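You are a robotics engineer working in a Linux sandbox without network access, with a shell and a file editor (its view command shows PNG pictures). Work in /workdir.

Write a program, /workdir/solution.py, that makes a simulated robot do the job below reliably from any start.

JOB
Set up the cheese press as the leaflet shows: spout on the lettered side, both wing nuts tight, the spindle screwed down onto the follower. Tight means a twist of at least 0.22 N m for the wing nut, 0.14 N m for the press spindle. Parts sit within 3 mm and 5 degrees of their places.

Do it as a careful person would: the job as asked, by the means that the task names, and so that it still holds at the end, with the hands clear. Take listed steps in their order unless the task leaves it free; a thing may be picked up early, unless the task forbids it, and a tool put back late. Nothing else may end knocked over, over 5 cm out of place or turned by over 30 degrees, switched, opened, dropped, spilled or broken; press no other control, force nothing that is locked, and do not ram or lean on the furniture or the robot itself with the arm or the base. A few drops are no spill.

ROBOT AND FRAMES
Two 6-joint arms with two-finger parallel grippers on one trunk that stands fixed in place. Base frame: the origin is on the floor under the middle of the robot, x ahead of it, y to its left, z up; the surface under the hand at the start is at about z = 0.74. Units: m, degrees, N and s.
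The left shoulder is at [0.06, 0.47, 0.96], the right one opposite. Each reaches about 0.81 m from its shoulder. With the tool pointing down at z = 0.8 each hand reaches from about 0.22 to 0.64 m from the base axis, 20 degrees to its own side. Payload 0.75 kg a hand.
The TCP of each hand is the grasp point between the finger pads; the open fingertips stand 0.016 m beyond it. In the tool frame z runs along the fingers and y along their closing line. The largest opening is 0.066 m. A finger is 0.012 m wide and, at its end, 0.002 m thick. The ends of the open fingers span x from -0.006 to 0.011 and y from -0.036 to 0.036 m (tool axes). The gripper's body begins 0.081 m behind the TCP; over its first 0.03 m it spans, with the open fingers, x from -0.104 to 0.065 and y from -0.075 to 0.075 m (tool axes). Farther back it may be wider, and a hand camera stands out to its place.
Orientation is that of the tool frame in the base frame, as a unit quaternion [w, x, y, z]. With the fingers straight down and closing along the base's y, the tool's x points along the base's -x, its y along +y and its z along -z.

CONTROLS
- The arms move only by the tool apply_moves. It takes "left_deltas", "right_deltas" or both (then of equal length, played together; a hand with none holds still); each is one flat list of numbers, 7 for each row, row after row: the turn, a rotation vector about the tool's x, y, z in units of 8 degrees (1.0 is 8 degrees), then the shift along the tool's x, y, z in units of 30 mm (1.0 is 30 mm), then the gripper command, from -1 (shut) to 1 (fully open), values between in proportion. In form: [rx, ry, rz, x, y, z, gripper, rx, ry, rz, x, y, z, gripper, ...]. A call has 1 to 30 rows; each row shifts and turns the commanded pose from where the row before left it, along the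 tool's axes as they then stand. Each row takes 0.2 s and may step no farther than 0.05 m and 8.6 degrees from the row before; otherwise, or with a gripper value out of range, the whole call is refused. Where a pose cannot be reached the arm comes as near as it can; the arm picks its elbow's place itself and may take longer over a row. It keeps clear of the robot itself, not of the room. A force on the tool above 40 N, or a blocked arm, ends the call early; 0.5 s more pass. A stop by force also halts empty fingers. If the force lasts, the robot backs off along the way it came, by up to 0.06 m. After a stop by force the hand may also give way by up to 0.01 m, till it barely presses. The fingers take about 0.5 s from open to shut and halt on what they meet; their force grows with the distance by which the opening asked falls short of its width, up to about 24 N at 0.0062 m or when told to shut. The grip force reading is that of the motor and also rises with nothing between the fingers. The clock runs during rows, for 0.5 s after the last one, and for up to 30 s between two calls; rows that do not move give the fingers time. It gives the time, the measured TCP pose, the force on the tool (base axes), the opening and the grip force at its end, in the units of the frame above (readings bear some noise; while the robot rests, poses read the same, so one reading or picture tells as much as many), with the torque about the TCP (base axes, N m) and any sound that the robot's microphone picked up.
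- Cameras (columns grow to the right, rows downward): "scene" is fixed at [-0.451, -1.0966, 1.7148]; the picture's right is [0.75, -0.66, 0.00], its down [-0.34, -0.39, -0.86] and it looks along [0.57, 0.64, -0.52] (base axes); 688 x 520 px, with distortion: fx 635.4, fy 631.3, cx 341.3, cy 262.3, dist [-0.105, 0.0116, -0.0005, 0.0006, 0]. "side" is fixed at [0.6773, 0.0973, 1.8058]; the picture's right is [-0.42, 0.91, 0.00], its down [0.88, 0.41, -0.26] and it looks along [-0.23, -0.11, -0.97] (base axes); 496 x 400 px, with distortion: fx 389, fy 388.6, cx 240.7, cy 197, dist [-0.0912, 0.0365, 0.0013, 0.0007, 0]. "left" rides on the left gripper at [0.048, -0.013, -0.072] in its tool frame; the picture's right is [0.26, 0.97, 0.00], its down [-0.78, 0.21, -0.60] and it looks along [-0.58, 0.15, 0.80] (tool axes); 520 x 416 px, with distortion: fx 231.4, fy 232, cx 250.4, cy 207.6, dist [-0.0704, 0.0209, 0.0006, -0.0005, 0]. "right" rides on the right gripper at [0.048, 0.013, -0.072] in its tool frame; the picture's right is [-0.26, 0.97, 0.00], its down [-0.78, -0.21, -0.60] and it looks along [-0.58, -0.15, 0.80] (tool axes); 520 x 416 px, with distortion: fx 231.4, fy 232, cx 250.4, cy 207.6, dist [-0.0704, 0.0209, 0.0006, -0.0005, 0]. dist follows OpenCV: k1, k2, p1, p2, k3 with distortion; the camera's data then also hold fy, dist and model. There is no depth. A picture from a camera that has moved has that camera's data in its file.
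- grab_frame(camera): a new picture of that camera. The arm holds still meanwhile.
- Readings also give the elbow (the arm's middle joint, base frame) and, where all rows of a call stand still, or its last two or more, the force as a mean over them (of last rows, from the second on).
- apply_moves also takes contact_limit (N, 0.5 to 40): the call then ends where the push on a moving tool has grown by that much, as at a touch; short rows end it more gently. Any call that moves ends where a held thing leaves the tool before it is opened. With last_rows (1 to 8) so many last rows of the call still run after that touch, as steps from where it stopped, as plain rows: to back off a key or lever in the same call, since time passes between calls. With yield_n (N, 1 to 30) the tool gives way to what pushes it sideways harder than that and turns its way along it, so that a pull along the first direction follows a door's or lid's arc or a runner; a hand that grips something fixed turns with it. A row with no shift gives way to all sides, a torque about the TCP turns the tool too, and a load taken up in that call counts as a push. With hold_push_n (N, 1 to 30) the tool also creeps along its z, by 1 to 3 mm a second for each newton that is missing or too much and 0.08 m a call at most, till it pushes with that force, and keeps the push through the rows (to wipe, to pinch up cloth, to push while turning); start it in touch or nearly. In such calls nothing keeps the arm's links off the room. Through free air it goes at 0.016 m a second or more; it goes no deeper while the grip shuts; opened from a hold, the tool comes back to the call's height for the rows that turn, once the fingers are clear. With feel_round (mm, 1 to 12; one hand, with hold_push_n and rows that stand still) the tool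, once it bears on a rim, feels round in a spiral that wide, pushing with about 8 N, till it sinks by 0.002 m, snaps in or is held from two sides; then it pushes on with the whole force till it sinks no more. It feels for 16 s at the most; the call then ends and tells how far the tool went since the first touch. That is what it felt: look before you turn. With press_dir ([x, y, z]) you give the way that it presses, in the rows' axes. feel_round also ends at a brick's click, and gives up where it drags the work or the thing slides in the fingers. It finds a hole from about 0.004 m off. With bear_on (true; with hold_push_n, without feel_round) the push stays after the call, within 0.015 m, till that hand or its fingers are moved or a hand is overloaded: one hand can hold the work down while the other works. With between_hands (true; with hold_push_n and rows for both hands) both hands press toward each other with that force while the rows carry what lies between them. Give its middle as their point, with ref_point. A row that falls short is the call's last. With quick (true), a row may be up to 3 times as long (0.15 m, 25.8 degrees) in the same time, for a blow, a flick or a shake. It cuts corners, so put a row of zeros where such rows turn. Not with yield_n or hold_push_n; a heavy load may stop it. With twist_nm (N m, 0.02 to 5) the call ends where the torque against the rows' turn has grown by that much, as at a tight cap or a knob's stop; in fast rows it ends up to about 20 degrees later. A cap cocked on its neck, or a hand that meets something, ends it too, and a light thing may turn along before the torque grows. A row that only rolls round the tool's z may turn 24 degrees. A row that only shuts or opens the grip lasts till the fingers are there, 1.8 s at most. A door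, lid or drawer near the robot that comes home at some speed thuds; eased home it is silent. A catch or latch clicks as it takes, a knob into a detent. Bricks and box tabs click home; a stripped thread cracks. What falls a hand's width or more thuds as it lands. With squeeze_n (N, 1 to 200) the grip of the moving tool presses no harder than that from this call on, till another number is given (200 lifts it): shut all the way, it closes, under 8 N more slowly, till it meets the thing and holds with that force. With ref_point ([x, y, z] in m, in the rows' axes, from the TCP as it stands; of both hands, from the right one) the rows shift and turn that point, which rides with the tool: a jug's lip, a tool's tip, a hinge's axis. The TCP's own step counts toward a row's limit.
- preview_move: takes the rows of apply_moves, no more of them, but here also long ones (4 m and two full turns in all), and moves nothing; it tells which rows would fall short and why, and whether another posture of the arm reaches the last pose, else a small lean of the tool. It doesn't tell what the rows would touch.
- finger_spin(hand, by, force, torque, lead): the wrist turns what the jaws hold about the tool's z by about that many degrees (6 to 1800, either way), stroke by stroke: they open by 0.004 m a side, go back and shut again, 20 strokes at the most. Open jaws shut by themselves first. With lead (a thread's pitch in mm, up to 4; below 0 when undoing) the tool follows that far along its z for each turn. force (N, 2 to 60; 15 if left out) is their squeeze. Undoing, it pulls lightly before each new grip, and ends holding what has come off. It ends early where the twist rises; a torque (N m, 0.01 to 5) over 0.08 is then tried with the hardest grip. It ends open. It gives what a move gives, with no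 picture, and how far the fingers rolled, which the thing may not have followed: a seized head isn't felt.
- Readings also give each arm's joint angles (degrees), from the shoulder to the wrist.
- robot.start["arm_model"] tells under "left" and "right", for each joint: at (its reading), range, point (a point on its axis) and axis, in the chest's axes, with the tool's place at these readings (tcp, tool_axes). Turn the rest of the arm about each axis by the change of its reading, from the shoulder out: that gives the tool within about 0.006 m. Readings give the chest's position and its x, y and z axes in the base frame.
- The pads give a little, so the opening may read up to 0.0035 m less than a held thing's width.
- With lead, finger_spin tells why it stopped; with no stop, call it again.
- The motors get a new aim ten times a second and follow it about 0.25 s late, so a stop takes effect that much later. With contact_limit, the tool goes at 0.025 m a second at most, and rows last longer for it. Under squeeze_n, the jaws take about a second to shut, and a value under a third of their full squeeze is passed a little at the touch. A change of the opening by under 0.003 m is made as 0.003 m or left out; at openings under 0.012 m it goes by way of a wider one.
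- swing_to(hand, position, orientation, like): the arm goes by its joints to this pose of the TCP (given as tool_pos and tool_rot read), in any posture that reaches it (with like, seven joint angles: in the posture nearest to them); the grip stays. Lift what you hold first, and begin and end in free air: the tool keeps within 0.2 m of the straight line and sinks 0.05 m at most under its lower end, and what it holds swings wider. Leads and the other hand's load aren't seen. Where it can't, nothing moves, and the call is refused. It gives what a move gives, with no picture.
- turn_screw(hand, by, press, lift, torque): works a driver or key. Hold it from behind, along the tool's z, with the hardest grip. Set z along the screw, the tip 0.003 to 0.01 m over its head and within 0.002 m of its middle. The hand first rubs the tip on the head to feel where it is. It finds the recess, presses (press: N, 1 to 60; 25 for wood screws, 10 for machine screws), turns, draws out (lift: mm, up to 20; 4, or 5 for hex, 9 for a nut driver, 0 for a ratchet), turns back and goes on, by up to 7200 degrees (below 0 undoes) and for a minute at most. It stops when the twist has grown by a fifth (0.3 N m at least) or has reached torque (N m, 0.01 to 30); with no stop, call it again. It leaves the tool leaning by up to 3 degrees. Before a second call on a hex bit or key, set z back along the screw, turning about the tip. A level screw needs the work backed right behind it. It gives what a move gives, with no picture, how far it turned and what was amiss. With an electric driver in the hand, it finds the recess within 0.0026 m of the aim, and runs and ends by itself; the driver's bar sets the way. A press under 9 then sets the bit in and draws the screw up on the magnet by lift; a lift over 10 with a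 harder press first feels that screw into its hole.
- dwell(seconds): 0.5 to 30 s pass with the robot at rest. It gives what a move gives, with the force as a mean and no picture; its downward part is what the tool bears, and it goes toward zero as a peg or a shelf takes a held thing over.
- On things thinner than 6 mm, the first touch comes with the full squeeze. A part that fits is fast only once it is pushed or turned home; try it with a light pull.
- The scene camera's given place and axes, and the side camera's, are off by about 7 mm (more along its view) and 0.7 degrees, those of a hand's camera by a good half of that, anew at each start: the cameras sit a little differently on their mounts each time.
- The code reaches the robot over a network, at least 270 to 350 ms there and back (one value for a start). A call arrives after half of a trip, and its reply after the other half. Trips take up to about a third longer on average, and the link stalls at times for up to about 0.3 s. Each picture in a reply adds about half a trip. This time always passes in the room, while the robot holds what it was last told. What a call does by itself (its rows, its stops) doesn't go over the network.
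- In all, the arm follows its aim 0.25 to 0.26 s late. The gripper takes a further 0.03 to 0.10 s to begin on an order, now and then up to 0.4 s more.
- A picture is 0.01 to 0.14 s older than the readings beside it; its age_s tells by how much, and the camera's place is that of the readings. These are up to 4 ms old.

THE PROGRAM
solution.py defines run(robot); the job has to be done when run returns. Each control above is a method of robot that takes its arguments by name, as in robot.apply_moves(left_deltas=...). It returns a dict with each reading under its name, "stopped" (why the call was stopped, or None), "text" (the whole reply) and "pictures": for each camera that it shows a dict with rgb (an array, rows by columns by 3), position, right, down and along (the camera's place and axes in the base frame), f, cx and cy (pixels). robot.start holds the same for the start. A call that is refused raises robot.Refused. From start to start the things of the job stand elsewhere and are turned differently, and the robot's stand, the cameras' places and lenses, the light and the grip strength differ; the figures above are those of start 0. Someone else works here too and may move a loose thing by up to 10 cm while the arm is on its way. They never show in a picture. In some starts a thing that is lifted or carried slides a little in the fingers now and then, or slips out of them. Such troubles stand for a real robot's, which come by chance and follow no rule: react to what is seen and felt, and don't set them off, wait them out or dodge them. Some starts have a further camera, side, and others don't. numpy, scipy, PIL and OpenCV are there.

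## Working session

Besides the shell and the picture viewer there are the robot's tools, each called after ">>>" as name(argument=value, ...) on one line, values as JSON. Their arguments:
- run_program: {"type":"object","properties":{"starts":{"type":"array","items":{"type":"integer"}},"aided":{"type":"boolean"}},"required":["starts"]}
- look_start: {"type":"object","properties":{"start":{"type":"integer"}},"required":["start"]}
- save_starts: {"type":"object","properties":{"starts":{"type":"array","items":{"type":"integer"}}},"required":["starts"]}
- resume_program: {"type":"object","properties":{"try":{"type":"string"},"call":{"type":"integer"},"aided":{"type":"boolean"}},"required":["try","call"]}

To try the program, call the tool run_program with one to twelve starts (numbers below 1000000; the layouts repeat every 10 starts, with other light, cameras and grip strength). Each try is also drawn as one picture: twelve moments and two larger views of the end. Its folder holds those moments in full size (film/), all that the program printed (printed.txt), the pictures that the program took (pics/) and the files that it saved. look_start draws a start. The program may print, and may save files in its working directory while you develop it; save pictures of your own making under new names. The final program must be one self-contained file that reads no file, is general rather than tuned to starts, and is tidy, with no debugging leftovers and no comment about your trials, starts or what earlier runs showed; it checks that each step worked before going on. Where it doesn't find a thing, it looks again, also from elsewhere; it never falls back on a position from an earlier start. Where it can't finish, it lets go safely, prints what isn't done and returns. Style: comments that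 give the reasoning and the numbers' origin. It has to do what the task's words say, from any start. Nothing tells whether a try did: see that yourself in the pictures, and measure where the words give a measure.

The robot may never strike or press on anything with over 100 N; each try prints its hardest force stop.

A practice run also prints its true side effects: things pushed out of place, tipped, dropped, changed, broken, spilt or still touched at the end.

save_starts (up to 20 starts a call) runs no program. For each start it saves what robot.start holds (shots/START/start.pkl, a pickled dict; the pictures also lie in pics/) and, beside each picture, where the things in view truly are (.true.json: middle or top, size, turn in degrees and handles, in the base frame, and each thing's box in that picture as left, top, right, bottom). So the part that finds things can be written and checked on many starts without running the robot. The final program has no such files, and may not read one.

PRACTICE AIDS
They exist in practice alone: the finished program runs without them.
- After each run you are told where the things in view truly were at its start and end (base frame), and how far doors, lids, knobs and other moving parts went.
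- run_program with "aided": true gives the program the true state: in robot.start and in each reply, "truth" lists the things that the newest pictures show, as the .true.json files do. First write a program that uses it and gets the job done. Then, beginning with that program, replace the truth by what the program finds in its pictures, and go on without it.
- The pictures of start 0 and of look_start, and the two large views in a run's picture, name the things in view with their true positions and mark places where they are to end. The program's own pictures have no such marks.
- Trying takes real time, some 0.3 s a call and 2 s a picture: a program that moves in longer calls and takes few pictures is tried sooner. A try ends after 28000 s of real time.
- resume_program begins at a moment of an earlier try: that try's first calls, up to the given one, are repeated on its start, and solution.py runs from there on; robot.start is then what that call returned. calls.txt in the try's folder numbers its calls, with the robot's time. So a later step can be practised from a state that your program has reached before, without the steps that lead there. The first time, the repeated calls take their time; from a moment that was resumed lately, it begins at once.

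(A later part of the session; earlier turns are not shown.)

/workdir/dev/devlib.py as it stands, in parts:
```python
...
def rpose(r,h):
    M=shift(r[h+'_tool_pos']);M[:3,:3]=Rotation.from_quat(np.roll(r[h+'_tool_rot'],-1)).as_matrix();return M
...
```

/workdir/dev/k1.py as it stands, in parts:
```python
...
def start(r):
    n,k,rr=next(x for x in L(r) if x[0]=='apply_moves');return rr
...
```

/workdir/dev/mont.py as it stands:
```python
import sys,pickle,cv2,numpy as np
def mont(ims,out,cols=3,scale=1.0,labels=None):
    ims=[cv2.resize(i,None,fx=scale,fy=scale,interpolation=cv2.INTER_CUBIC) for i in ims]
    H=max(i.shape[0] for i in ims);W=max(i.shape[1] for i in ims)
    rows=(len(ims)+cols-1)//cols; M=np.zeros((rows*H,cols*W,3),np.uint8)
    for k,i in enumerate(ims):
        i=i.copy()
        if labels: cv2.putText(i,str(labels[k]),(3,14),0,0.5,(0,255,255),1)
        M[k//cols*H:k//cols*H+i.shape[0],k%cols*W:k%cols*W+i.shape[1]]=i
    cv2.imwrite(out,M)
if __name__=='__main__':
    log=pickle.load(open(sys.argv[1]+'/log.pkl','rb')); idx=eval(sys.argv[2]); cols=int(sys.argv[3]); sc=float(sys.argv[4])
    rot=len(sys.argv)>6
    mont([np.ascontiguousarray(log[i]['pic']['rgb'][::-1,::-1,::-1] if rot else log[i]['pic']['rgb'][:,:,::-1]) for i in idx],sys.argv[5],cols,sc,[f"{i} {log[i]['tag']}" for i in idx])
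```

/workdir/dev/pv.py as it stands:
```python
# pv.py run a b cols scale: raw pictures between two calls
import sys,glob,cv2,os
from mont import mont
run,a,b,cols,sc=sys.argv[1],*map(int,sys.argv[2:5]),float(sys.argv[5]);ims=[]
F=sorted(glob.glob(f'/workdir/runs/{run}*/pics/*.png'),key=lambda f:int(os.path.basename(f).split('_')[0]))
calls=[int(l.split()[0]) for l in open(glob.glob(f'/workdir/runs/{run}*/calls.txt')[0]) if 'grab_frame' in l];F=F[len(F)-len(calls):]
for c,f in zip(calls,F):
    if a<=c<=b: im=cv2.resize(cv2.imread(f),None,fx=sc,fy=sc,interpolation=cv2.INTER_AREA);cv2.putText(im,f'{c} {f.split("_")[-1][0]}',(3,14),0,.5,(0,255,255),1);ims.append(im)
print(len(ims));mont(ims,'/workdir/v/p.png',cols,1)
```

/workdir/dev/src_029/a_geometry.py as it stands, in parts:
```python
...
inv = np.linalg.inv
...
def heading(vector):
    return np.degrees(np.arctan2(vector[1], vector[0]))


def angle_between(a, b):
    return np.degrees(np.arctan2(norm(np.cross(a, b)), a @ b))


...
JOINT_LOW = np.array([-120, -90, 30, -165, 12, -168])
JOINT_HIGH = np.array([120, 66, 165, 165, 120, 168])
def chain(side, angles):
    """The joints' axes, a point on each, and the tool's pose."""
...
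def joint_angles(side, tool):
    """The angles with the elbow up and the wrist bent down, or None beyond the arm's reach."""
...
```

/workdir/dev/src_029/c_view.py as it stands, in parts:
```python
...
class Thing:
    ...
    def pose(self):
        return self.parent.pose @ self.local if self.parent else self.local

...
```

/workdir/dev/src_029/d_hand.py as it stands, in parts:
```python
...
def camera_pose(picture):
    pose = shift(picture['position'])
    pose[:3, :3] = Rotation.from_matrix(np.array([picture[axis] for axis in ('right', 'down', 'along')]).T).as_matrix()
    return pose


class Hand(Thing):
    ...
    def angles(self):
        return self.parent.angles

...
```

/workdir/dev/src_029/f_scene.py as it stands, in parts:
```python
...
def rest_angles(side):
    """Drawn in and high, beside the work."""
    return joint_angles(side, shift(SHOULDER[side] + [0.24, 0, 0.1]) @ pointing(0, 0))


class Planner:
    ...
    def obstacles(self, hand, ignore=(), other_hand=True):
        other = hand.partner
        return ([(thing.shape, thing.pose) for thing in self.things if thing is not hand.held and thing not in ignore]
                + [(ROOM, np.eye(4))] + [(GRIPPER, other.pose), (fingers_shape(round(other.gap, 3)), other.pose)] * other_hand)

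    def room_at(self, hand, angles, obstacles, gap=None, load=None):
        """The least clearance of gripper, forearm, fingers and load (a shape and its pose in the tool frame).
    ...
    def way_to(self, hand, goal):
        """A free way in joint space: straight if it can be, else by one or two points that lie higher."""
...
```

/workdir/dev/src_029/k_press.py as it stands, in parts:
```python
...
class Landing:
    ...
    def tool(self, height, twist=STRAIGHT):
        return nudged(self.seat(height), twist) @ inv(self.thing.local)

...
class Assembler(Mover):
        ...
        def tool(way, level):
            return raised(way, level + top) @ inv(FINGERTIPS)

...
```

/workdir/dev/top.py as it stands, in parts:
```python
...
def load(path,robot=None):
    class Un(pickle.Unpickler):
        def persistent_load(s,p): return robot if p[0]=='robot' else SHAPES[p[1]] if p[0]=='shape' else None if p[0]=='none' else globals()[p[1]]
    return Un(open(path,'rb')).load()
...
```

View /workdir/v/p.png

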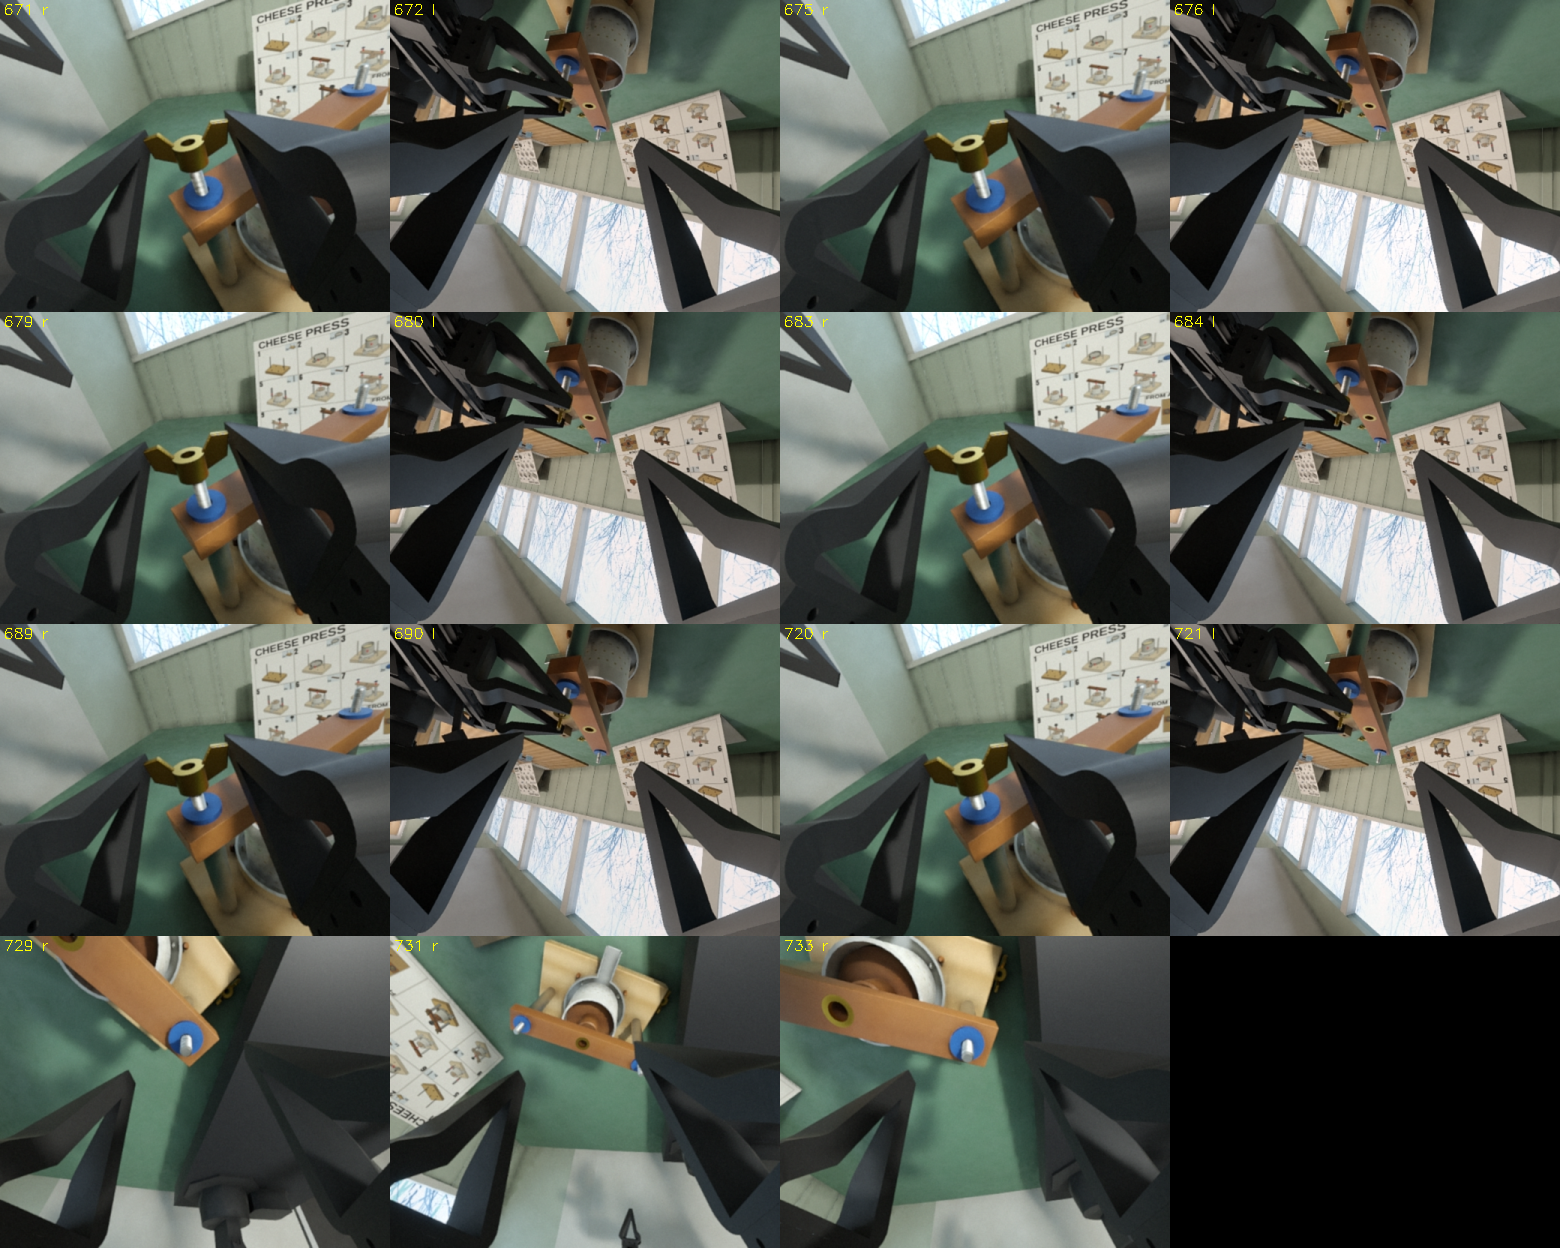

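```bash
cd /workdir/dev; python3 - <<'E'
import cv2,glob,os
from mont import mont
run='029_start86'
F=sorted(glob.glob(f'/workdir/runs/{run}*/pics/*.png'),key=lambda f:int(os.path.basename(f).split('_')[0]))
calls=[int(l.split()[0]) for l in open(f'/workdir/runs/{run}/calls.txt') if 'grab_frame' in l];F=dict(zip(calls,F[len(F)-len(calls):]));ims=[]
for c in (679,683,689,720): ims.append(cv2.resize(cv2.imread(F[c])[150:290,180:320],None,fx=2.6,fy=2.6,interpolation=cv2.INTER_CUBIC))
for c in (680,684,690,721): ims.append(cv2.resize(cv2.imread(F[c])[70:170,180:280],None,fx=3.64,fy=3.64,interpolation=cv2.INTER_CUBIC))
mont(ims,'/workdir/v/p.png',4,1)
E
for r in 028_start7[0-9]; do :; done; cd ..; grep -a -A12 -E "pressed" runs/028_start7[0-7]/dev.txt | grep -a -E "pressed|at nut|at spindle|SWEEP" | grep -a -B1 -E "at (nut|spindle)" | cut -c14-130 | head -70
```

```text
t70/dev.txt:[655] pressed [ -0.8  -0.5 -10.4] [-0.3  0.3 -0.1]
t70/dev.txt-[658]   at nut 194.6 [-0.5 -1.8  3.3] 0.0445 TRUE [0.278, 0.001] z194-218 yaw107 tilt2
t70/dev.txt:[808] pressed [ -0.3   0.3 -11.8] [0.2 0.6 0.3]
t70/dev.txt-[811]   at nut 190.9 [4.5 1.1 2.2] 0.0445 TRUE [0.44, -0.099] z191-214 yaw-166 tilt0
t70/dev.txt:[970] pressed [-0.  -0.3 -9. ] [-0.7  0.5  1.8]
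t70/dev.txt-[974]   at spindle 154.4 [1.  0.  1.8] 0.0398 TRUE [0.359, -0.049] z152-230 yaw-145 tilt3

t71/dev.txt:[592] pressed [ -0.1  -1.5 -10.1] [-0.3  0.4  0.3]
t71/dev.txt-[595]   at nut 193.4 [-1.  -2.6  2.6] 0.0444 TRUE [0.43, -0.093] z191-215 yaw176 tilt2
t71/dev.txt:[733] pressed [-0.3  0.3 -9.6] [ 0.2 -0.2  0.2]
t71/dev.txt-[736]   at nut 193.8 [1.7 0.5 2.1] 0.0444 TRUE [0.274, 0.014] z193-217 yaw116 tilt1
t71/dev.txt:[892] pressed [  0.6  -1.2 -10.1] [-0.1  0.1  0.4]
t71/dev.txt-[896]   at spindle 153.3 [0.3 0.9 1.2] 0.042 TRUE [0.352, -0.041] z153-227 yaw-92 tilt0

t72/dev.txt:[709] pressed [-0.7  0.2 -8.9] [-0.6  0.2  0.6]
t72/dev.txt-[712]   at nut 193.6 [2.1 0.6 1.4] 0.0445 TRUE [0.437, -0.108] z193-217 yaw-161 tilt3
t72/dev.txt:[865] pressed [0.3 0.6 0.8] [ 0.6 -0.6  0.3]
t72/dev.txt-[869]   at nut 207.0 [0.5 0.5 1.6] 0.0441 TRUE [0.296, 0.018] z203-233 yaw132 tilt8
t72/dev.txt-[874]   at nut 195.8 [-0.7 -1.7  3.4] 0.0437 TRUE [0.296, 0.017] z192-222 yaw132 tilt8
t72/dev.txt:[874] pressed [ 1.9 -0.6 -9.7] [ 0.  -0.2 -0.1]
t72/dev.txt-[877]   at nut 195.0 [ 0.8 -4.4  6.4] 0.0437 TRUE [0.296, 0.017] z191-221 yaw131 tilt8
t72/dev.txt:[1128] pressed [-1.   1.2 -9.8] [-0.   0.   0.3]
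t72/dev.txt-[1132]   at spindle 153.1 [2.1 2.7 3. ] 0.0399 TRUE [0.366, -0.045] z153-227 yaw-124 tilt0

t74/dev.txt:[632] pressed [ -0.6   0.2 -10.9] [ 0.1  0.2 -0.3]
t74/dev.txt-[635]   at nut 192.2 [-3.4 -1.2  2.2] 0.0445 TRUE [0.436, -0.102] z192-216 yaw167 tilt2
t74/dev.txt:[793] pressed [-0.4 -0.1 -0.1] [ 0.2 -0.4  0. ]
t74/dev.txt-[797]   at nut 207.7 [ 0.4 -1.6  3. ] 0.0445 TRUE [0.269, -0.014] z207-231 yaw106 tilt1
t74/dev.txt-[800]   at nut 208.7 [-0.1 -0.9  1.8] 0.0445 TRUE [0.269, -0.012] z208-232 yaw106 tilt1
t74/dev.txt:[805] pressed [  0.7  -1.3 -11.1] [-0.1  0.3  0. ]
t74/dev.txt-[808]   at nut 192.1 [-0.2 -3.5  2.4] 0.0445 TRUE [0.268, -0.013] z192-216 yaw107 tilt1
t74/dev.txt:[994] pressed [1.4 1.7 0.5] [ 0.9 -0.3  0.1]
t74/dev.txt-[998]   at spindle 179.5 [-0.1  0.5  1.7] 0.0423 TRUE [0.357, -0.059] z178-255 yaw-113 tilt2
t74/dev.txt-[1001]   at spindle 181.9 [2.  0.9 1.6] 0.0423 TRUE [0.357, -0.06] z180-256 yaw-113 tilt2
t74/dev.txt:[1005] pressed [1.6 0.  1.3] [-1.8 -0.5  1.4]
t74/dev.txt-[1009]   at spindle 181.2 [0.4 1.3 2.4] 0.0423 TRUE [0.358, -0.059] z180-254 yaw-115 tilt1
t74/dev.txt-[1012]   at spindle 180.5 [ 0.2 -0.8  2.8] 0.0423 TRUE [0.358, -0.057] z179-254 yaw-115 tilt1
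t74/dev.txt:[1016] pressed [1.7 2.9 1.3] [ 0.9 -0.6 -0.1]
t74/dev.txt-[1020]   at spindle 181.0 [0.7 0.7 1.7] 0.0423 TRUE [0.355, -0.059] z179-255 yaw-115 tilt1
t74/dev.txt-[1024]   at spindle 169.0 [0.3 1.4 2.7] 0.042 TRUE [0.354, -0.058] z168-242 yaw-114 tilt1
t74/dev.txt:[1024] pressed [ -1.6   1.7 -10. ] [ 0.4 -0.1  0.4]
t74/dev.txt-[1028]   at spindle 153.9 [-1.6  2.3  2.8] 0.0415 TRUE [0.353, -0.058] z153-227 yaw-117 tilt0

t75/dev.txt:[715] pressed [ -0.4  -0.3 -11. ] [ 0.3  0.6 -0.1]
t75/dev.txt-[718]   at nut 192.4 [-0.3  1.9  0.4] 0.0444 TRUE [0.288, -0.198] z192-216 yaw-152 tilt2
t75/dev.txt:[877] pressed [ -0.9   0.2 -10.2] [0.1 0.  0.1]
t75/dev.txt-[880]   at nut 194.0 [-0.9  0.9  1.4] 0.0444 TRUE [0.291, -0.009] z193-217 yaw105 tilt2
t75/dev.txt:[1047] pressed [-0.5  0.6 -8.5] [ 0.2  0.1 -0. ]
t75/dev.txt-[1052]   at spindle 153.4 [-1.2 -1.6  0.8] 0.0395 TRUE [0.289, -0.104] z153-227 yaw-144 tilt0

t76/dev.txt:[712] pressed [ -0.1  -0.1 -10.9] [ 0.   0.1 -0. ]
t76/dev.txt-[715]   at nut 194.3 [-0.5  0.3  2.1] 0.0446 TRUE [0.224, -0.052] z194-218 yaw-168 tilt1
t76/dev.txt:[899] pressed [  0.4   0.2 -11.2] [1.  0.4 1.1]
t76/dev.txt-[902]   at nut 189.9 [6.3 3.5 0.4] 0.0444 TRUE [0.415, -0.063] z191-214 yaw-168 tilt0
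t76/dev.txt:[1060] pressed [ -1.2   0.5 -10.7] [-0.1  0.3  0.4]
t76/dev.txt-[1065]   at spindle 154.2 [1.5 1.5 1.7] 0.0398 TRUE [0.319, -0.058] z153-227 yaw-102 tilt0

t77/dev.txt:[714] pressed [-1.  -0.3 -9.7] [ 0.  -0.1 -0.1]
t77/dev.txt-[717]   at nut 192.2 [-1.8 -0.2  1.5] 0.0447 TRUE [0.423, -0.079] z191-214 yaw174 tilt0
t77/dev.txt:[877] pressed [ -0.2  -1.1 -12. ] [-0.5  0.1 -0.1]
t77/dev.txt-[880]   at nut 192.2 [ 0.4 -5.8  2.3] 0.0447 TRUE [0.271, 0.034] z191-216 yaw114 tilt2
t77/dev.txt:[1058] pressed [ -1.6   0.3 -10.4] [-0.4  0.   0.5]
t77/dev.txt-[1062]   at spindle 153.5 [-3.3 -3.1  2.4] 0.0398 TRUE [0.347, -0.023] z153-227 yaw106 tilt0
```

View /workdir/v/p.png

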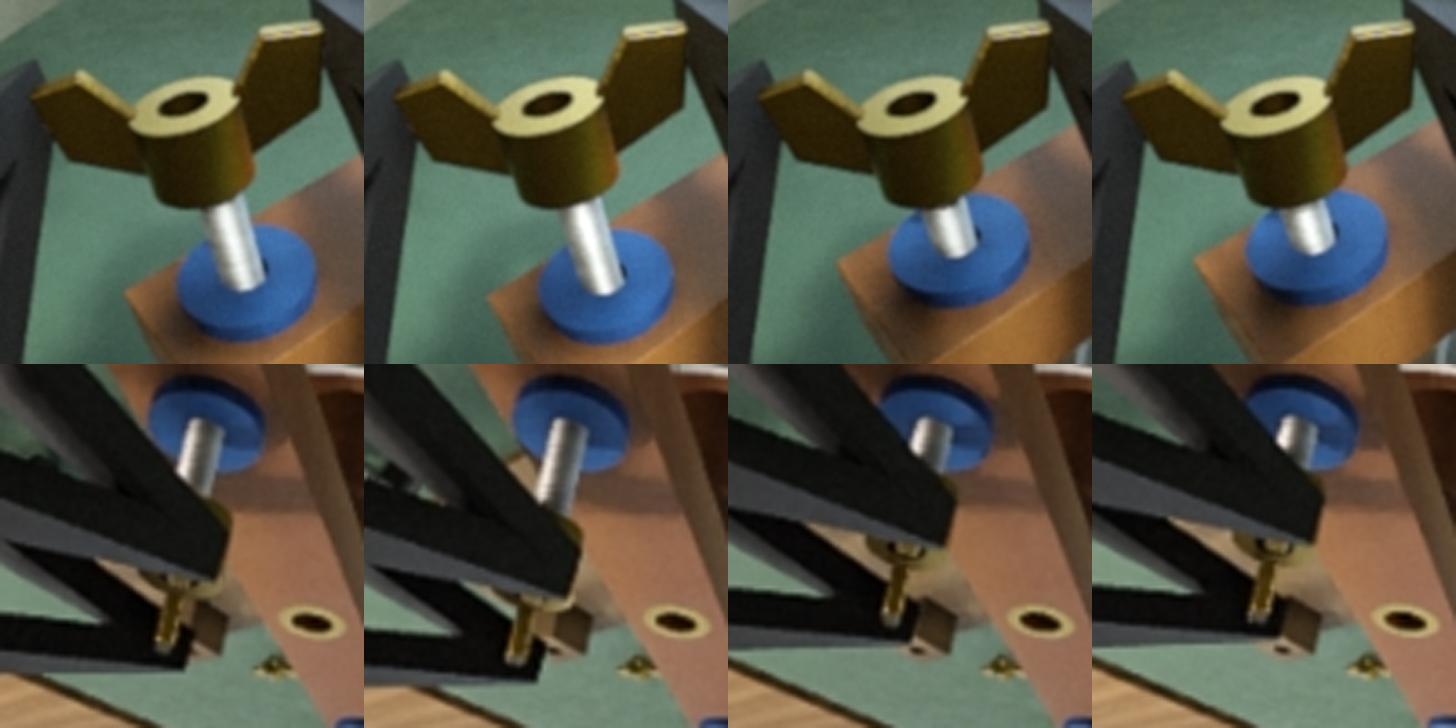

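```bash
cd /workdir; cat src/f_scene.py; grep -a -B12 -A6 "no free way" runs/028_start70/dev.txt | cut -c1-130; grep -a -c "no free way" runs/02[45]*/dev.txt | grep -v ":0"
```

```text
# ---------------------------------------------------------------- planning

def strain(side, tool):
    """Near 0 for a pose that the arm takes with ease, 1 at a joint's limit, infinite beyond."""
    angles = joint_angles(side, tool)
    margins = -1 if angles is None else np.minimum(angles - JOINT_LOW, JOINT_HIGH - angles)
    return np.exp(-margins / 15).sum() if np.min(margins) > 3 else np.inf


def cheapest(options):
    """Of (rough cost, function for the rest of the cost, result), the result that costs least, or None."""
    least, best = np.inf, None
    for rough, rest, result in sorted(options, key=lambda option: option[0]):
        if rough >= least:
            break
        cost = rough + rest()
        if cost < least:
            least, best = cost, result
    return best


def rest_angles(side):
    """Drawn in and high, beside the work."""
    return joint_angles(side, shift(SHOULDER[side] + [0.24, 0, 0.1]) @ pointing(0, 0))


class Planner:
    """Knows what stands where, and finds free poses and ways for the hands."""

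    def __init__(self, robot):
        self.robot, self.belief, self.things, self.tips = robot, Filter(), [], []
        self.hands = self.left, self.right = [Hand(robot, self.belief, side) for side in ('left', 'right')]
        self.left.partner, self.right.partner = self.right, self.left
        self.chance = np.random.default_rng(0)

    def obstacles(self, hand, ignore=(), other_hand=True):
        other = hand.partner
        return ([(thing.shape, thing.pose) for thing in self.things if thing is not hand.held and thing not in ignore]
                + [(ROOM, np.eye(4))] + [(GRIPPER, other.pose), (fingers_shape(round(other.gap, 3)), other.pose)] * other_hand)

    def room_at(self, hand, angles, obstacles, gap=None, load=None):
        """The least clearance of gripper, forearm, fingers and load (a shape and its pose in the tool frame).

        The gripper's size is known less well than the fingers' is, so 8 mm are taken off its clearance."""
        _, pivots, tool = chain(hand.side, angles + hand.parent.basis(angles) @ hand.parent.errors)
        tool = tool @ hand.local
        parts = [(GRIPPER, tool, 0.008), (fingers_shape(round(hand.gap if gap is None else gap, 3)), tool, 0)]
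        if load:
            parts.append((load[0], tool @ load[1], 0))
        forearm = np.linspace(pivots[2], pivots[3], 12)
        least = min(place(pose, shape.skin)[:, 2].min() - TABLE for shape, pose, _ in parts)
        for other, other_pose in obstacles:
            least = min(least, other.distance(place(inv(other_pose), forearm)) - 0.045,
                        *[clearance(shape, pose, other, other_pose) - doubt for shape, pose, doubt in parts])
        return least

    def way_to(self, hand, goal):
        """A free way in joint space: straight if it can be, else by one or two points that lie higher."""
        obstacles, start = self.obstacles(hand), hand.angles
        load = hand.held and (hand.held.shape, hand.held.local)
        room = functools.partial(self.room_at, hand, obstacles=obstacles, load=load)
        ends = [(chain(hand.side, angles)[2][:3, 3], room(angles)) for angles in (start, goal)]

        def free(angles):
            # 2 cm cover what the arm cuts off its corners; near the ends there is only what the ends have.
            here = chain(hand.side, angles)[2][:3, 3]
            return room(angles) > min(0.02, *[0.7 * least - 0.002 + 0.1 * norm(here - point) for point, least in ends])

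        def higher(angles, height):
            tool = shift(0, 0, height) @ chain(hand.side, angles)[2]
            for inwards in np.arange(0, 0.3, 0.02):
                result = hand.aim(shift(inwards * (SHOULDER[hand.side] - tool[:3, 3]) * [1, 1, 0]) @ tool)
                if result is not None:
                    return result
            return angles

        plain = [[], *[[higher((start + goal) / 2, h)] for h in (0.05, 0.12)],
                 *[[higher(start, a), higher(goal, b)] for a, b in itertools.product((0.04, 0.1, 0.2), repeat=2)]]
        chancy = ([np.clip(higher(end, self.chance.uniform(0, 0.25)) + self.chance.normal(0, [12, 10, 12, 10, 10, 20]),
                           JOINT_LOW, JOINT_HIGH) for end in (start, goal)] for _ in range(150))
        for stops in itertools.chain(plain, chancy):
            path = subdivided([start, *stops, goal], hand.side)
            if all(map(free, stops + path[2::3] + path[1::3] + path[::3])):
                return path
        return None

    def travel(self, hand, goal):
        """Goes to a pose, or to motor angles, round whatever stands between."""
        angles = hand.aim(goal) if goal.ndim == 2 else goal
        path = None if angles is None else self.way_to(hand, angles)
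        if path is None:
            raise Trouble(f'no free way for the {hand.side} hand')
        # Shorter first and last steps, so that neither the arm nor its load is jerked.
        path = [(2 * hand.angles + path[0]) / 3, *path[:-1], (2 * path[-1] + [hand.angles, *path][-2]) / 3, path[-1]]
        stopped = hand.follow(path)
        if stopped:
            raise Trouble(f'the {hand.side} hand was stopped on its way: {stopped}')


[120] plan ['crossbar', 'tray', 'mold', 'follower'] [0.0172] [(1, array([ 0.409, -0.026])), (0, array([ 0.352, -0.045]))] []
[123] look 27 right  tra76 tip86 bas92
[126] look 28 right  tra80 bas91
[132] look 29 right  tra80 bas87
[132] drag [-1.4  0.7 -3. ] [-0.2  0.5  0.5] corr [ 0.1 -1.8 -0.1] [-0.  -0.  -0.3] creep 1.9 0.0048 [-9.5 -6.2  3.1]
[134] look 30 right  tra81 bas83
[134] drag [-0.9  1.4 -5.4] [-0.6  0.5  0.5] corr [ 0.5 -1.5 -0. ] [-0.  -0.  -0.4] creep 3.8 0.0044 [-8.2 -5.7  3.9]
[136] look 31 right  tra81 bas83
[136] drag [-0.1  1.5 -5.4] [-0.3  0.3  0.3] corr [-0.   0.1 -0. ] [-0. -0.  0.] creep 3.8 0.0044 [ 5.1  3.6 -7.3]
[140] look 32 right  tra82 tip97 bas92
[140] plan ['crossbar'] [0.0179] [(0, array([ 0.353, -0.047]))] []
[140] plan ['crossbar', 'tray', 'mold', 'follower'] [0.0179] [(0, array([ 0.353, -0.047]))] []
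[140] TROUBLE no free way for the right hand 
[140] plan ['crossbar'] [0.0179] [(0, array([ 0.353, -0.047]))] []
[140] plan ['crossbar', 'tray', 'mold', 'follower'] [0.0179] [(0, array([ 0.353, -0.047]))] []
[143] look 33 right  tra85 mol12 tip90 bas98
[150] look 34 right  tra82 mol12 bas97
[156] look 35 right  tra85 mol24 bas100
[156] drag [2.6 0.3 0.8] [ 0.5 -0.5  0.3] corr [-0.2  0.1  0. ] [ 0.   0.  -0.6] creep 0.9 0.0048 [ 6.4  7.9 -3.5]
runs/025_start66/dev.txt:1
```

```bash
cd /workdir; awk '{d=$2-p; p=$2; if (d>25) printf "%s(+%d) ",$1,d}' runs/029_start88/calls.txt; echo; grep grab runs/029_start88/calls.txt | tail -75 | awk '{printf "%s(%d) ",$1,$2}'; echo; sed -n 1,200p src/a_geometry.py | sed -n '/def strain/,/^def /p'
```

```text
31(+35) 
783(1756) 785(1765) 788(1769) 794(1779) 801(1792) 803(1797) 805(1802) 807(1811) 810(1816) 816(1826) 819(1835) 822(1849) 824(1852) 825(1853) 827(1857) 828(1858) 830(1862) 831(1863) 833(1867) 834(1868) 838(1873) 839(1874) 841(1876) 842(1877) 850(1901) 853(1911) 862(1927) 871(1948) 880(1969) 887(1988) 896(2009) 903(2028) 911(2047) 920(2068) 929(2089) 937(2110) 943(2127) 949(2144) 955(2162) 972(2186) 976(2213) 977(2214) 981(2238) 983(2243) 989(2252) 995(2263) 998(2274) 1000(2280) 1002(2283) 1003(2284) 1005(2288) 1006(2289) 1008(2293) 1009(2294) 1011(2298) 1012(2298) 1015(2302) 1016(2303) 1023(2313) 1024(2314) 1032(2337) 1035(2344) 1046(2367) 1055(2389) 1063(2409) 1072(2430) 1079(2448) 1087(2469) 1093(2486) 1100(2504) 1106(2521) 1115(2543) 1129(2562) 1131(2572) 1132(2573) 
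```

```bash
cd /workdir/dev; python3 pv.py 029_start88 972 983 3 0.8; cat > w2.py <<'E'
from top import *
orig=subdivided;N=[0]
def subdivided(*a): N[0]+=1;return orig(*a)
import devlib;devlib.subdivided=subdivided
for f in sorted(glob.glob('/workdir/runs/028*/*.state')):
    if os.path.basename(f)[:-6] not in('nut1','nuts','spindle','tubes','bar','washers','filled','mold'): continue
    J=load(f);J.left.partner,J.right.partner=J.right,J.left
    for h in J.hands:
        N[0]=0;t=time.time();p=J.way_to(h,rest_angles(h.side))
        if N[0]>3: print(f[-22:],h.side,N[0],p is not None,round(time.time()-t,1),h.pose[:3,3].round(2),round(angle_between(h.pose[:3,2],-Z)),round(heading(h.pose[:2,2])),h.angles.round(),round(1000*J.room_at(h,h.angles,J.obstacles(h))))
E
timeout 500 python3 w2.py
```

```text
5
8_start70/filled.state right 43 True 0.4 [ 0.25 -0.06  0.92] 60 0 [ 87.  23. 106. -65.  68. 128.] 22
028_start70/nut1.state left 18 True 0.1 [0.18 0.06 0.97] 75 -31 [-99.  12. 126.  97.  62. -77.] 30
_start70/spindle.state left 30 True 0.3 [ 0.18 -0.04  0.92] 76 0 [ -99.   46.   76.   74.   86. -123.] 34
_start70/washers.state left 10 True 0.1 [ 0.32 -0.11  0.98] 77 0 [-84.  58.  40.  78.  79.  83.] 24
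8_start71/filled.state right 17 True 0.2 [ 0.24 -0.05  0.91] 75 0 [ 91.  33. 105. -76.  80.  71.] 30
028_start71/nut1.state left 18 True 0.1 [ 0.33 -0.08  0.98] 61 0 [-80.  48.  50.  62.  78. -90.] 29
028_start71/nuts.state left 92 True 0.6 [0.2  0.07 0.98] 60 -30 [ -93.    1.  125.   79.   52. -114.] 26
_start71/washers.state left 19 True 0.2 [0.17 0.06 0.98] 75 -30 [-100.   10.  126.   95.   66.   46.] 25
/028_start72/bar.state left 10 True 0.1 [ 0.23 -0.04  1.06] 45 0 [-86.  31.  56.  43.  90. -85.] 46
8_start72/filled.state right 6 True 0.1 [ 0.26 -0.05  0.92] 60 0 [ 84.  25. 104. -63.  70. 126.] 34
028_start72/nuts.state left 24 True 0.2 [0.21 0.08 0.98] 60 -30 [ -89.   -0.  126.   77.   49. -113.] 32
_start72/spindle.state left 49 True 0.5 [ 0.2  -0.03  0.93] 76 0 [-96.  42.  81.  73.  87. -62.] 45
28_start72/tubes.state left 5 True 0.1 [0.18 0.09 1.06] 45 -30 [-89.  -9. 112.  43.  59. -77.] 43
_start72/washers.state left 20 True 0.1 [0.19 0.06 0.98] 75 -30 [-96.   8. 128.  95.  62.  46.] 29
8_start74/filled.state right 10 True 0.1 [ 0.24 -0.07  0.91] 75 1 [ 91.  31. 109. -76.  82.  82.] 25
028_start74/nut1.state left 10 True 0.1 [ 0.28 -0.09  1.  ] 60 0 [-87.  48.  47.  64.  81. -91.] 39
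028_start74/nuts.state left 26 True 0.2 [0.17 0.05 0.96] 75 -31 [-101.   14.  124.   98.   62.  -76.] 23
_start74/spindle.state left 14 True 0.2 [ 0.18 -0.05  0.92] 75 -1 [ -99.   48.   73.   77.   86. -122.] 38
28_start74/tubes.state left 10 True 0.1 [0.14 0.07 1.02] 61 -31 [-105.   -2.  120.   72.   60. -109.] 50
/028_start75/bar.state left 23 True 0.2 [ 0.2  -0.03  0.98] 75 -30 [-93.  22. 105.  91.  60. -64.] 37
8_start75/filled.state left 4 True 0.1 [ 0.29 -0.1   0.92] 41 -16 [-78.  45.  57.  38.  63. -76.] 17
028_start75/nuts.state left 23 True 0.2 [0.2  0.06 0.97] 75 -30 [-94.  11. 128.  97.  62. -78.] 25
28_start75/tubes.state left 10 True 0.1 [0.18 0.07 1.05] 45 -30 [-90.  -5. 108.  43.  59. -78.] 34
8_start76/filled.state right 10 True 0.1 [ 0.24 -0.02  0.9 ] 75 1 [ 92.  38.  95. -76.  82.  71.] 23
8_start77/filled.state right 13 True 0.1 [ 0.23 -0.02  0.9 ] 75 1 [ 92.  37.  97. -75.  82.  72.] 23
028_start77/mold.state right 10 True 0.1 [ 0.18 -0.03  0.88] 60 0 [ 96.  34.  97. -61.  75. 128.] 26
028_start77/nut1.state left 10 True 0.1 [ 0.26 -0.06  1.  ] 60 0 [-87.  40.  61.  62.  82. -98.] 25
028_start77/nuts.state left 20 True 0.2 [0.18 0.1  0.99] 60 -31 [ -95.   -4.  130.   77.   53. -116.] 34
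28_start77/tubes.state left 7 True 0.1 [0.16 0.11 1.07] 46 -31 [-94. -14. 115.  46.  63. -81.] 38
_start77/washers.state left 13 True 0.1 [0.16 0.08 0.98] 75 -31 [-103.    7.  130.   94.   67.   43.] 29
8_start78/filled.state right 18 True 0.3 [ 0.15 -0.09  0.91] 76 1 [105.  29. 110. -72.  87.  86.] 30
28_start78/tubes.state left 10 True 0.1 [0.12 0.02 1.06] 46 -31 [-100.    5.   96.   48.   67.  -83.] 38
8_start79/filled.state right 21 True 0.2 [ 0.22 -0.04  0.91] 75 0 [ 94.  35. 100. -77.  81.  76.] 28
028_start79/mold.state right 7 True 0.1 [ 0.18 -0.05  0.89] 60 1 [ 97.  29. 104. -63.  73.  73.] 33
28_start79/tubes.state left 10 True 0.1 [0.15 0.1  1.06] 46 -30 [-95. -10. 113.  47.  62. -83.] 31
_start79/washers.state left 36 True 0.2 [0.16 0.06 0.97] 75 -31 [-102.   11.  126.   93.   66.   44.] 25
8_start80/filled.state right 17 True 0.1 [ 0.24 -0.05  0.92] 60 0 [ 88.  25. 103. -64.  70. 128.] 21
028_start80/nut1.state left 7 True 0.1 [ 0.27 -0.1   1.  ] 61 0 [ -87.   49.   43.   61.   83. -151.] 34
028_start80/nuts.state left 42 True 0.3 [0.17 0.07 0.97] 76 -31 [-100.   10.  130.   97.   63.  -79.] 31
28_start80/tubes.state left 10 True 0.1 [0.15 0.09 1.06] 46 -30 [-96.  -8. 111.  47.  61. -82.] 37
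```

View /workdir/v/p.png

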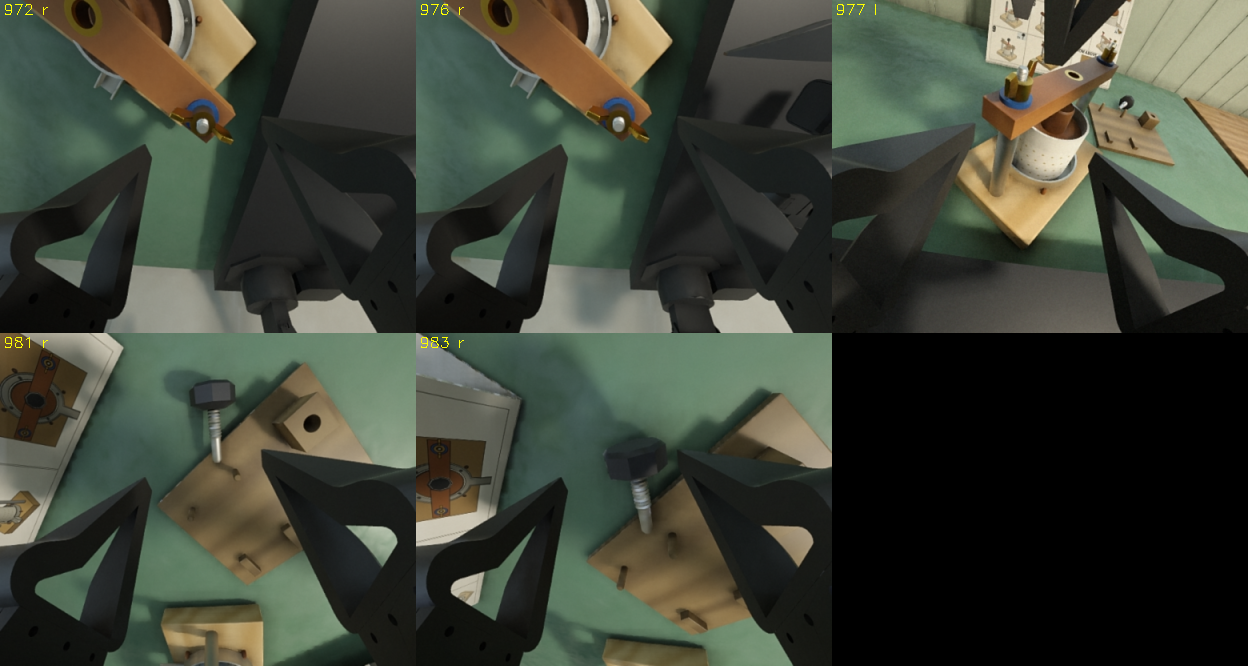

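```bash
cd /workdir/dev; python3 - <<'E'
from devlib import *
run='029_start86'
F=sorted(glob.glob(f'/workdir/runs/{run}*/pics/*.png'),key=lambda f:int(os.path.basename(f).split('_')[0]))
calls=[int(l.split()[0]) for l in open(f'/workdir/runs/{run}/calls.txt') if 'grab_frame' in l];F=dict(zip(calls,F[len(F)-len(calls):]))
st=pickle.load(open(sorted(glob.glob('/workdir/shots/*/start.pkl'))[0],'rb'));P={}
for c in sorted(F):
    if 655<c<722:
        side='left' if 'left' in F[c] else 'right';d=json.load(open(F[c][:-4]+'.json'));cam=camera_pose(d)
        mount=inv(rpose(st,side))@camera_pose(st['pictures'][side]);tool=cam@inv(mount);q=joint_angles(side,tool);P[side]=q
        print(c,side,tool[:3,3].round(4),'lean',round(angle_between(tool[:3,2],-Z)),round(heading(tool[:2,2])),q.round(1))
for s in P: print(s,chain(s,P[s])[1].round(3).tolist())
print(JOINT_LOW,JOINT_HIGH)
E
sed -n '/^GRIPPER/,+14p;/^ROOM/,+6p' ../src/b_shapes.py; sed -n 686,729p ../runs/029_start86/calls.txt | awk '{printf "%s:%s ",$1,$2}'
```

```text
656 right [0.2662 0.0115 0.9639] lean 90 26 [  86.1   29.5  110.  -113.7   71.2  -38. ]
657 left [0.2362 0.1133 1.0219] lean 44 -60 [-65.7 -15.6 124.8   8.7  27.6 -13.6]
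660 right [0.2673 0.0121 0.9637] lean 91 26 [  85.9   29.9  110.  -114.6   71.7  -36.7]
661 left [0.2361 0.1133 1.0221] lean 44 -60 [-65.7 -15.6 124.8   8.7  27.5 -13.6]
664 right [0.2678 0.0134 0.9637] lean 90 27 [  85.8   29.5  109.9 -114.4   70.5  -37.6]
665 left [0.2362 0.1133 1.0224] lean 44 -60 [-65.7 -15.7 124.8   8.7  27.5 -13.5]
667 right [0.2679 0.0121 0.9637] lean 90 26 [  85.8   29.5  110.1 -114.3   70.9  -37.4]
668 left [0.2361 0.1132 1.0225] lean 44 -60 [-65.7 -15.7 124.8   8.7  27.5 -13.5]
671 right [0.2684 0.0123 0.9634] lean 91 27 [  85.7   30.   110.2 -115.5   71.8  -36. ]
672 left [0.2361 0.1132 1.0226] lean 44 -60 [-65.7 -15.7 124.8   8.7  27.5 -13.5]
675 right [0.267  0.0126 0.9652] lean 93 26 [  85.9   31.   109.8 -116.3   74.1  -35.4]
676 left [0.2361 0.1132 1.0228] lean 44 -60 [-65.7 -15.7 124.8   8.7  27.5 -13.5]
679 right [0.2657 0.0134 0.9634] lean 95 27 [  85.9   32.   109.9 -117.8   75.6  -34.7]
680 left [0.2358 0.1132 1.0228] lean 44 -60 [-65.8 -15.7 124.8   8.8  27.5 -13.6]
683 right [0.2649 0.0114 0.9668] lean 94 26 [  86.3   31.   109.8 -115.9   74.9  -35.9]
684 left [0.2358 0.1131 1.0229] lean 44 -60 [-65.8 -15.7 124.8   8.8  27.5 -13.6]
689 right [0.2651 0.0116 0.9567] lean 94 26 [  86.2   32.5  109.8 -116.6   75.6  -34.6]
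690 left [0.2358 0.1131 1.0231] lean 44 -60 [-65.8 -15.8 124.8   8.8  27.5 -13.6]
720 right [0.266  0.0111 0.9558] lean 93 26 [  86.1   32.3  110.  -116.4   75.   -34.7]
721 left [0.2356 0.1131 1.0233] lean 44 -60 [-65.8 -15.8 124.8   8.8  27.5 -13.6]
right [[0.06, -0.47, 0.96], [0.06, -0.47, 0.96], [0.074, -0.259, 1.181], [0.087, -0.076, 0.944], [0.087, -0.076, 0.944], [0.087, -0.076, 0.944]]
left [[0.06, 0.47, 0.96], [0.06, 0.47, 0.96], [0.05, 0.492, 1.265], [0.166, 0.233, 1.167], [0.166, 0.233, 1.167], [0.166, 0.233, 1.167]]
[-120  -90   30 -165   12 -168] [120  66 165 165 120 168]
GRIPPER = (Shape(0.012).box(both(0.035), both(0.075), (-0.14, -0.07)).box(both(0.04), both(0.04), (-0.23, -0.14))
           .box((-0.11, -0.03), both(0.035), (-0.16, -0.1)).box((0.03, 0.07), both(0.035), (-0.11, -0.058)).done())

# What belongs to the robot's place: its platform, the arms' feet, and the walls behind the table and on its left.
PLATFORM_EDGE = 0.185
ROOM = (Shape(1).box((-0.4, PLATFORM_EDGE), both(0.6), (0.5, 0.81))
ROOM = (Shape(1).box((-0.4, PLATFORM_EDGE), both(0.6), (0.5, 0.81))
        .ring((0.8, 1.02), 0.09, 0, *SHOULDER['left'][:2]).ring((0.8, 1.02), 0.09, 0, *SHOULDER['right'][:2])
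        .ring((0.8, 1.02), 0.09, 0, *SHOULDER['left'][:2]).ring((0.8, 1.02), 0.09, 0, *SHOULDER['right'][:2])
        .box((0.92, 1.2), both(1), (0.5, 2)).box((-0.4, 1.2), (0.735, 1), (0.5, 2)).done())
        .box((0.92, 1.2), both(1), (0.5, 2)).box((-0.4, 1.2), (0.735, 1), (0.5, 2)).done())




686:1393.4 687:1394.9 688:1396.5 689:1397.0 690:1397.9 691:1399.8 692:1401.2 693:1402.7 694:1403.8 695:1408.6 696:1410.1 697:1411.6 698:1413.1 699:1414.7 700:1415.8 701:1420.5 702:1422.0 703:1423.6 704:1425.1 705:1426.7 706:1428.2 707:1429.7 708:1431.3 709:1432.6 710:1437.3 711:1438.8 712:1440.3 713:1441.8 714:1443.2 715:1444.8 716:1446.2 717:1447.8 718:1449.3 719:1450.8 720:1451.2 721:1452.2 722:1453.9 723:1455.2 724:1457.5 725:1458.8 726:1464.2 727:1471.2 728:1473.9 729:1474.3 
```

```bash
cd /workdir/dev; cat > tp.py <<'E'
# tp.py run a b: tool poses at the pictures
from devlib import *
run=os.path.basename(glob.glob(f'/workdir/runs/{sys.argv[1]}*')[0])
F=sorted(glob.glob(f'/workdir/runs/{run}*/pics/*.png'),key=lambda f:int(os.path.basename(f).split('_')[0]))
calls=[int(l.split()[0]) for l in open(f'/workdir/runs/{run}/calls.txt') if 'grab_frame' in l];F=dict(zip(calls,F[len(F)-len(calls):]))
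st=pickle.load(open(sorted(glob.glob('/workdir/shots/*/start.pkl'))[0],'rb'))
for c in sorted(F):
    if int(sys.argv[2])<=c<=int(sys.argv[3]):
        side='left' if 'left' in F[c] else 'right';d=json.load(open(F[c][:-4]+'.json'));tool=camera_pose(d)@inv(inv(rpose(st,side))@camera_pose(st['pictures'][side]))
        print(f'{c}{side[0]}',*(tool[:3,3]*1000).round().astype(int),f'l{angle_between(tool[:3,2],-Z):.0f}',end=' | ')
E
python3 tp.py 029_start85 715 830; echo; echo; python3 tp.py 029_start92 990 1140
```

```text
716r 294 -202 944 l3 | 723r 294 -202 943 l3 | 729r 294 -201 944 l3 | 735r 294 -202 944 l3 | 741r 294 -202 945 l3 | 749r 293 -202 944 l3 | 759r 293 -203 977 l4 | 762r 292 -204 977 l4 | 763l 350 -119 988 l64 | 767r 616 -223 833 l12 | 769r 636 -208 802 l24 | 772r 636 -210 783 l22 | 782r 618 -221 846 l13 | 784r 627 -213 850 l13 | 788l 554 -35 888 l60 | 792r 607 -226 824 l28 | 795r 655 -189 799 l32 | 798r 653 -186 778 l31 | 802r 649 -187 789 l30 | 804r 422 -523 801 l33 | 811r 456 -521 848 l17 | 813r 416 -526 800 l2 | 818r 414 -525 778 l2 | 822r 412 -525 798 l2 | 826r 267 2 993 l92 | 828l 297 98 994 l61 | 830r 268 3 981 l87 | 

991r 426 -65 1038 l12 | 993r 455 -303 1019 l9 | 995r 637 -305 1020 l20 | 997r 550 -482 1007 l25 | 999r 381 -420 1009 l29 | 1002r 234 -338 1071 l7 | 1004r 301 -146 1071 l10 | 1006r 458 -307 1051 l7 | 1009r 375 -474 1041 l30 | 1013l 265 355 1039 l2 | 1015l 275 98 1041 l2 | 1017l 429 60 1039 l14 | 1019l 454 295 1014 l10 | 1021l 639 301 1025 l21 | 1023l 552 479 998 l22 | 1025l 380 418 1003 l27 | 1027l 196 304 1069 l5 | 1029l 292 22 1068 l4 | 1031l 407 26 1063 l20 | 1033l 455 435 1051 l9 | 1035l 600 341 1041 l18 | 1037l 592 454 1033 l30 | 1039l 361 410 1033 l18 | 1042r 649 -207 859 l33 | 1044r 557 -223 942 l30 | 1046r 605 -307 895 l64 | 1048r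 261 -356 1041 l4 | 1050r 274 -105 1037 l6 | 1052r 429 -65 1038 l12 | 1054r 453 -302 1021 l8 | 1056r 638 -306 1017 l19 | 1058r 548 -480 1012 l25 | 1060r 382 -421 1006 l29 | 1062r 195 -437 1070 l6 | 1064r 399 -99 1063 l17 | 1066r 451 -296 1053 l21 | 1070l 596 14 921 l61 | 1072r 649 -206 848 l33 | 1077r 645 -207 863 l32 | 1079r 553 -222 949 l30 | 1082r 659 -182 802 l33 | 1085r 661 -182 784 l33 | 1089r 661 -181 802 l33 | 1092r 427 -522 813 l36 | 1099r 431 -535 878 l16 | 1101r 384 -509 808 l7 | 1104r 384 -510 785 l7 | 1109r 384 -509 807 l7 | 1112r 365 -65 999 l78 | 1114l 240 59 997 l58 | 1116r 368 -67 993 l78 | 1117l 240 58 997 l58 | 1119r 368 -66 983 l78 | 1120l 241 58 998 l58 | 1122r 367 -67 983 l78 | 1123l 241 58 998 l58 | 1126r 367 -66 970 l78 | 1127l 241 58 998 l58 | 1130r 368 -67 956 l78 | 1131l 241 58 998 l58 | 1139r 354 -51 997 l5 | 
```

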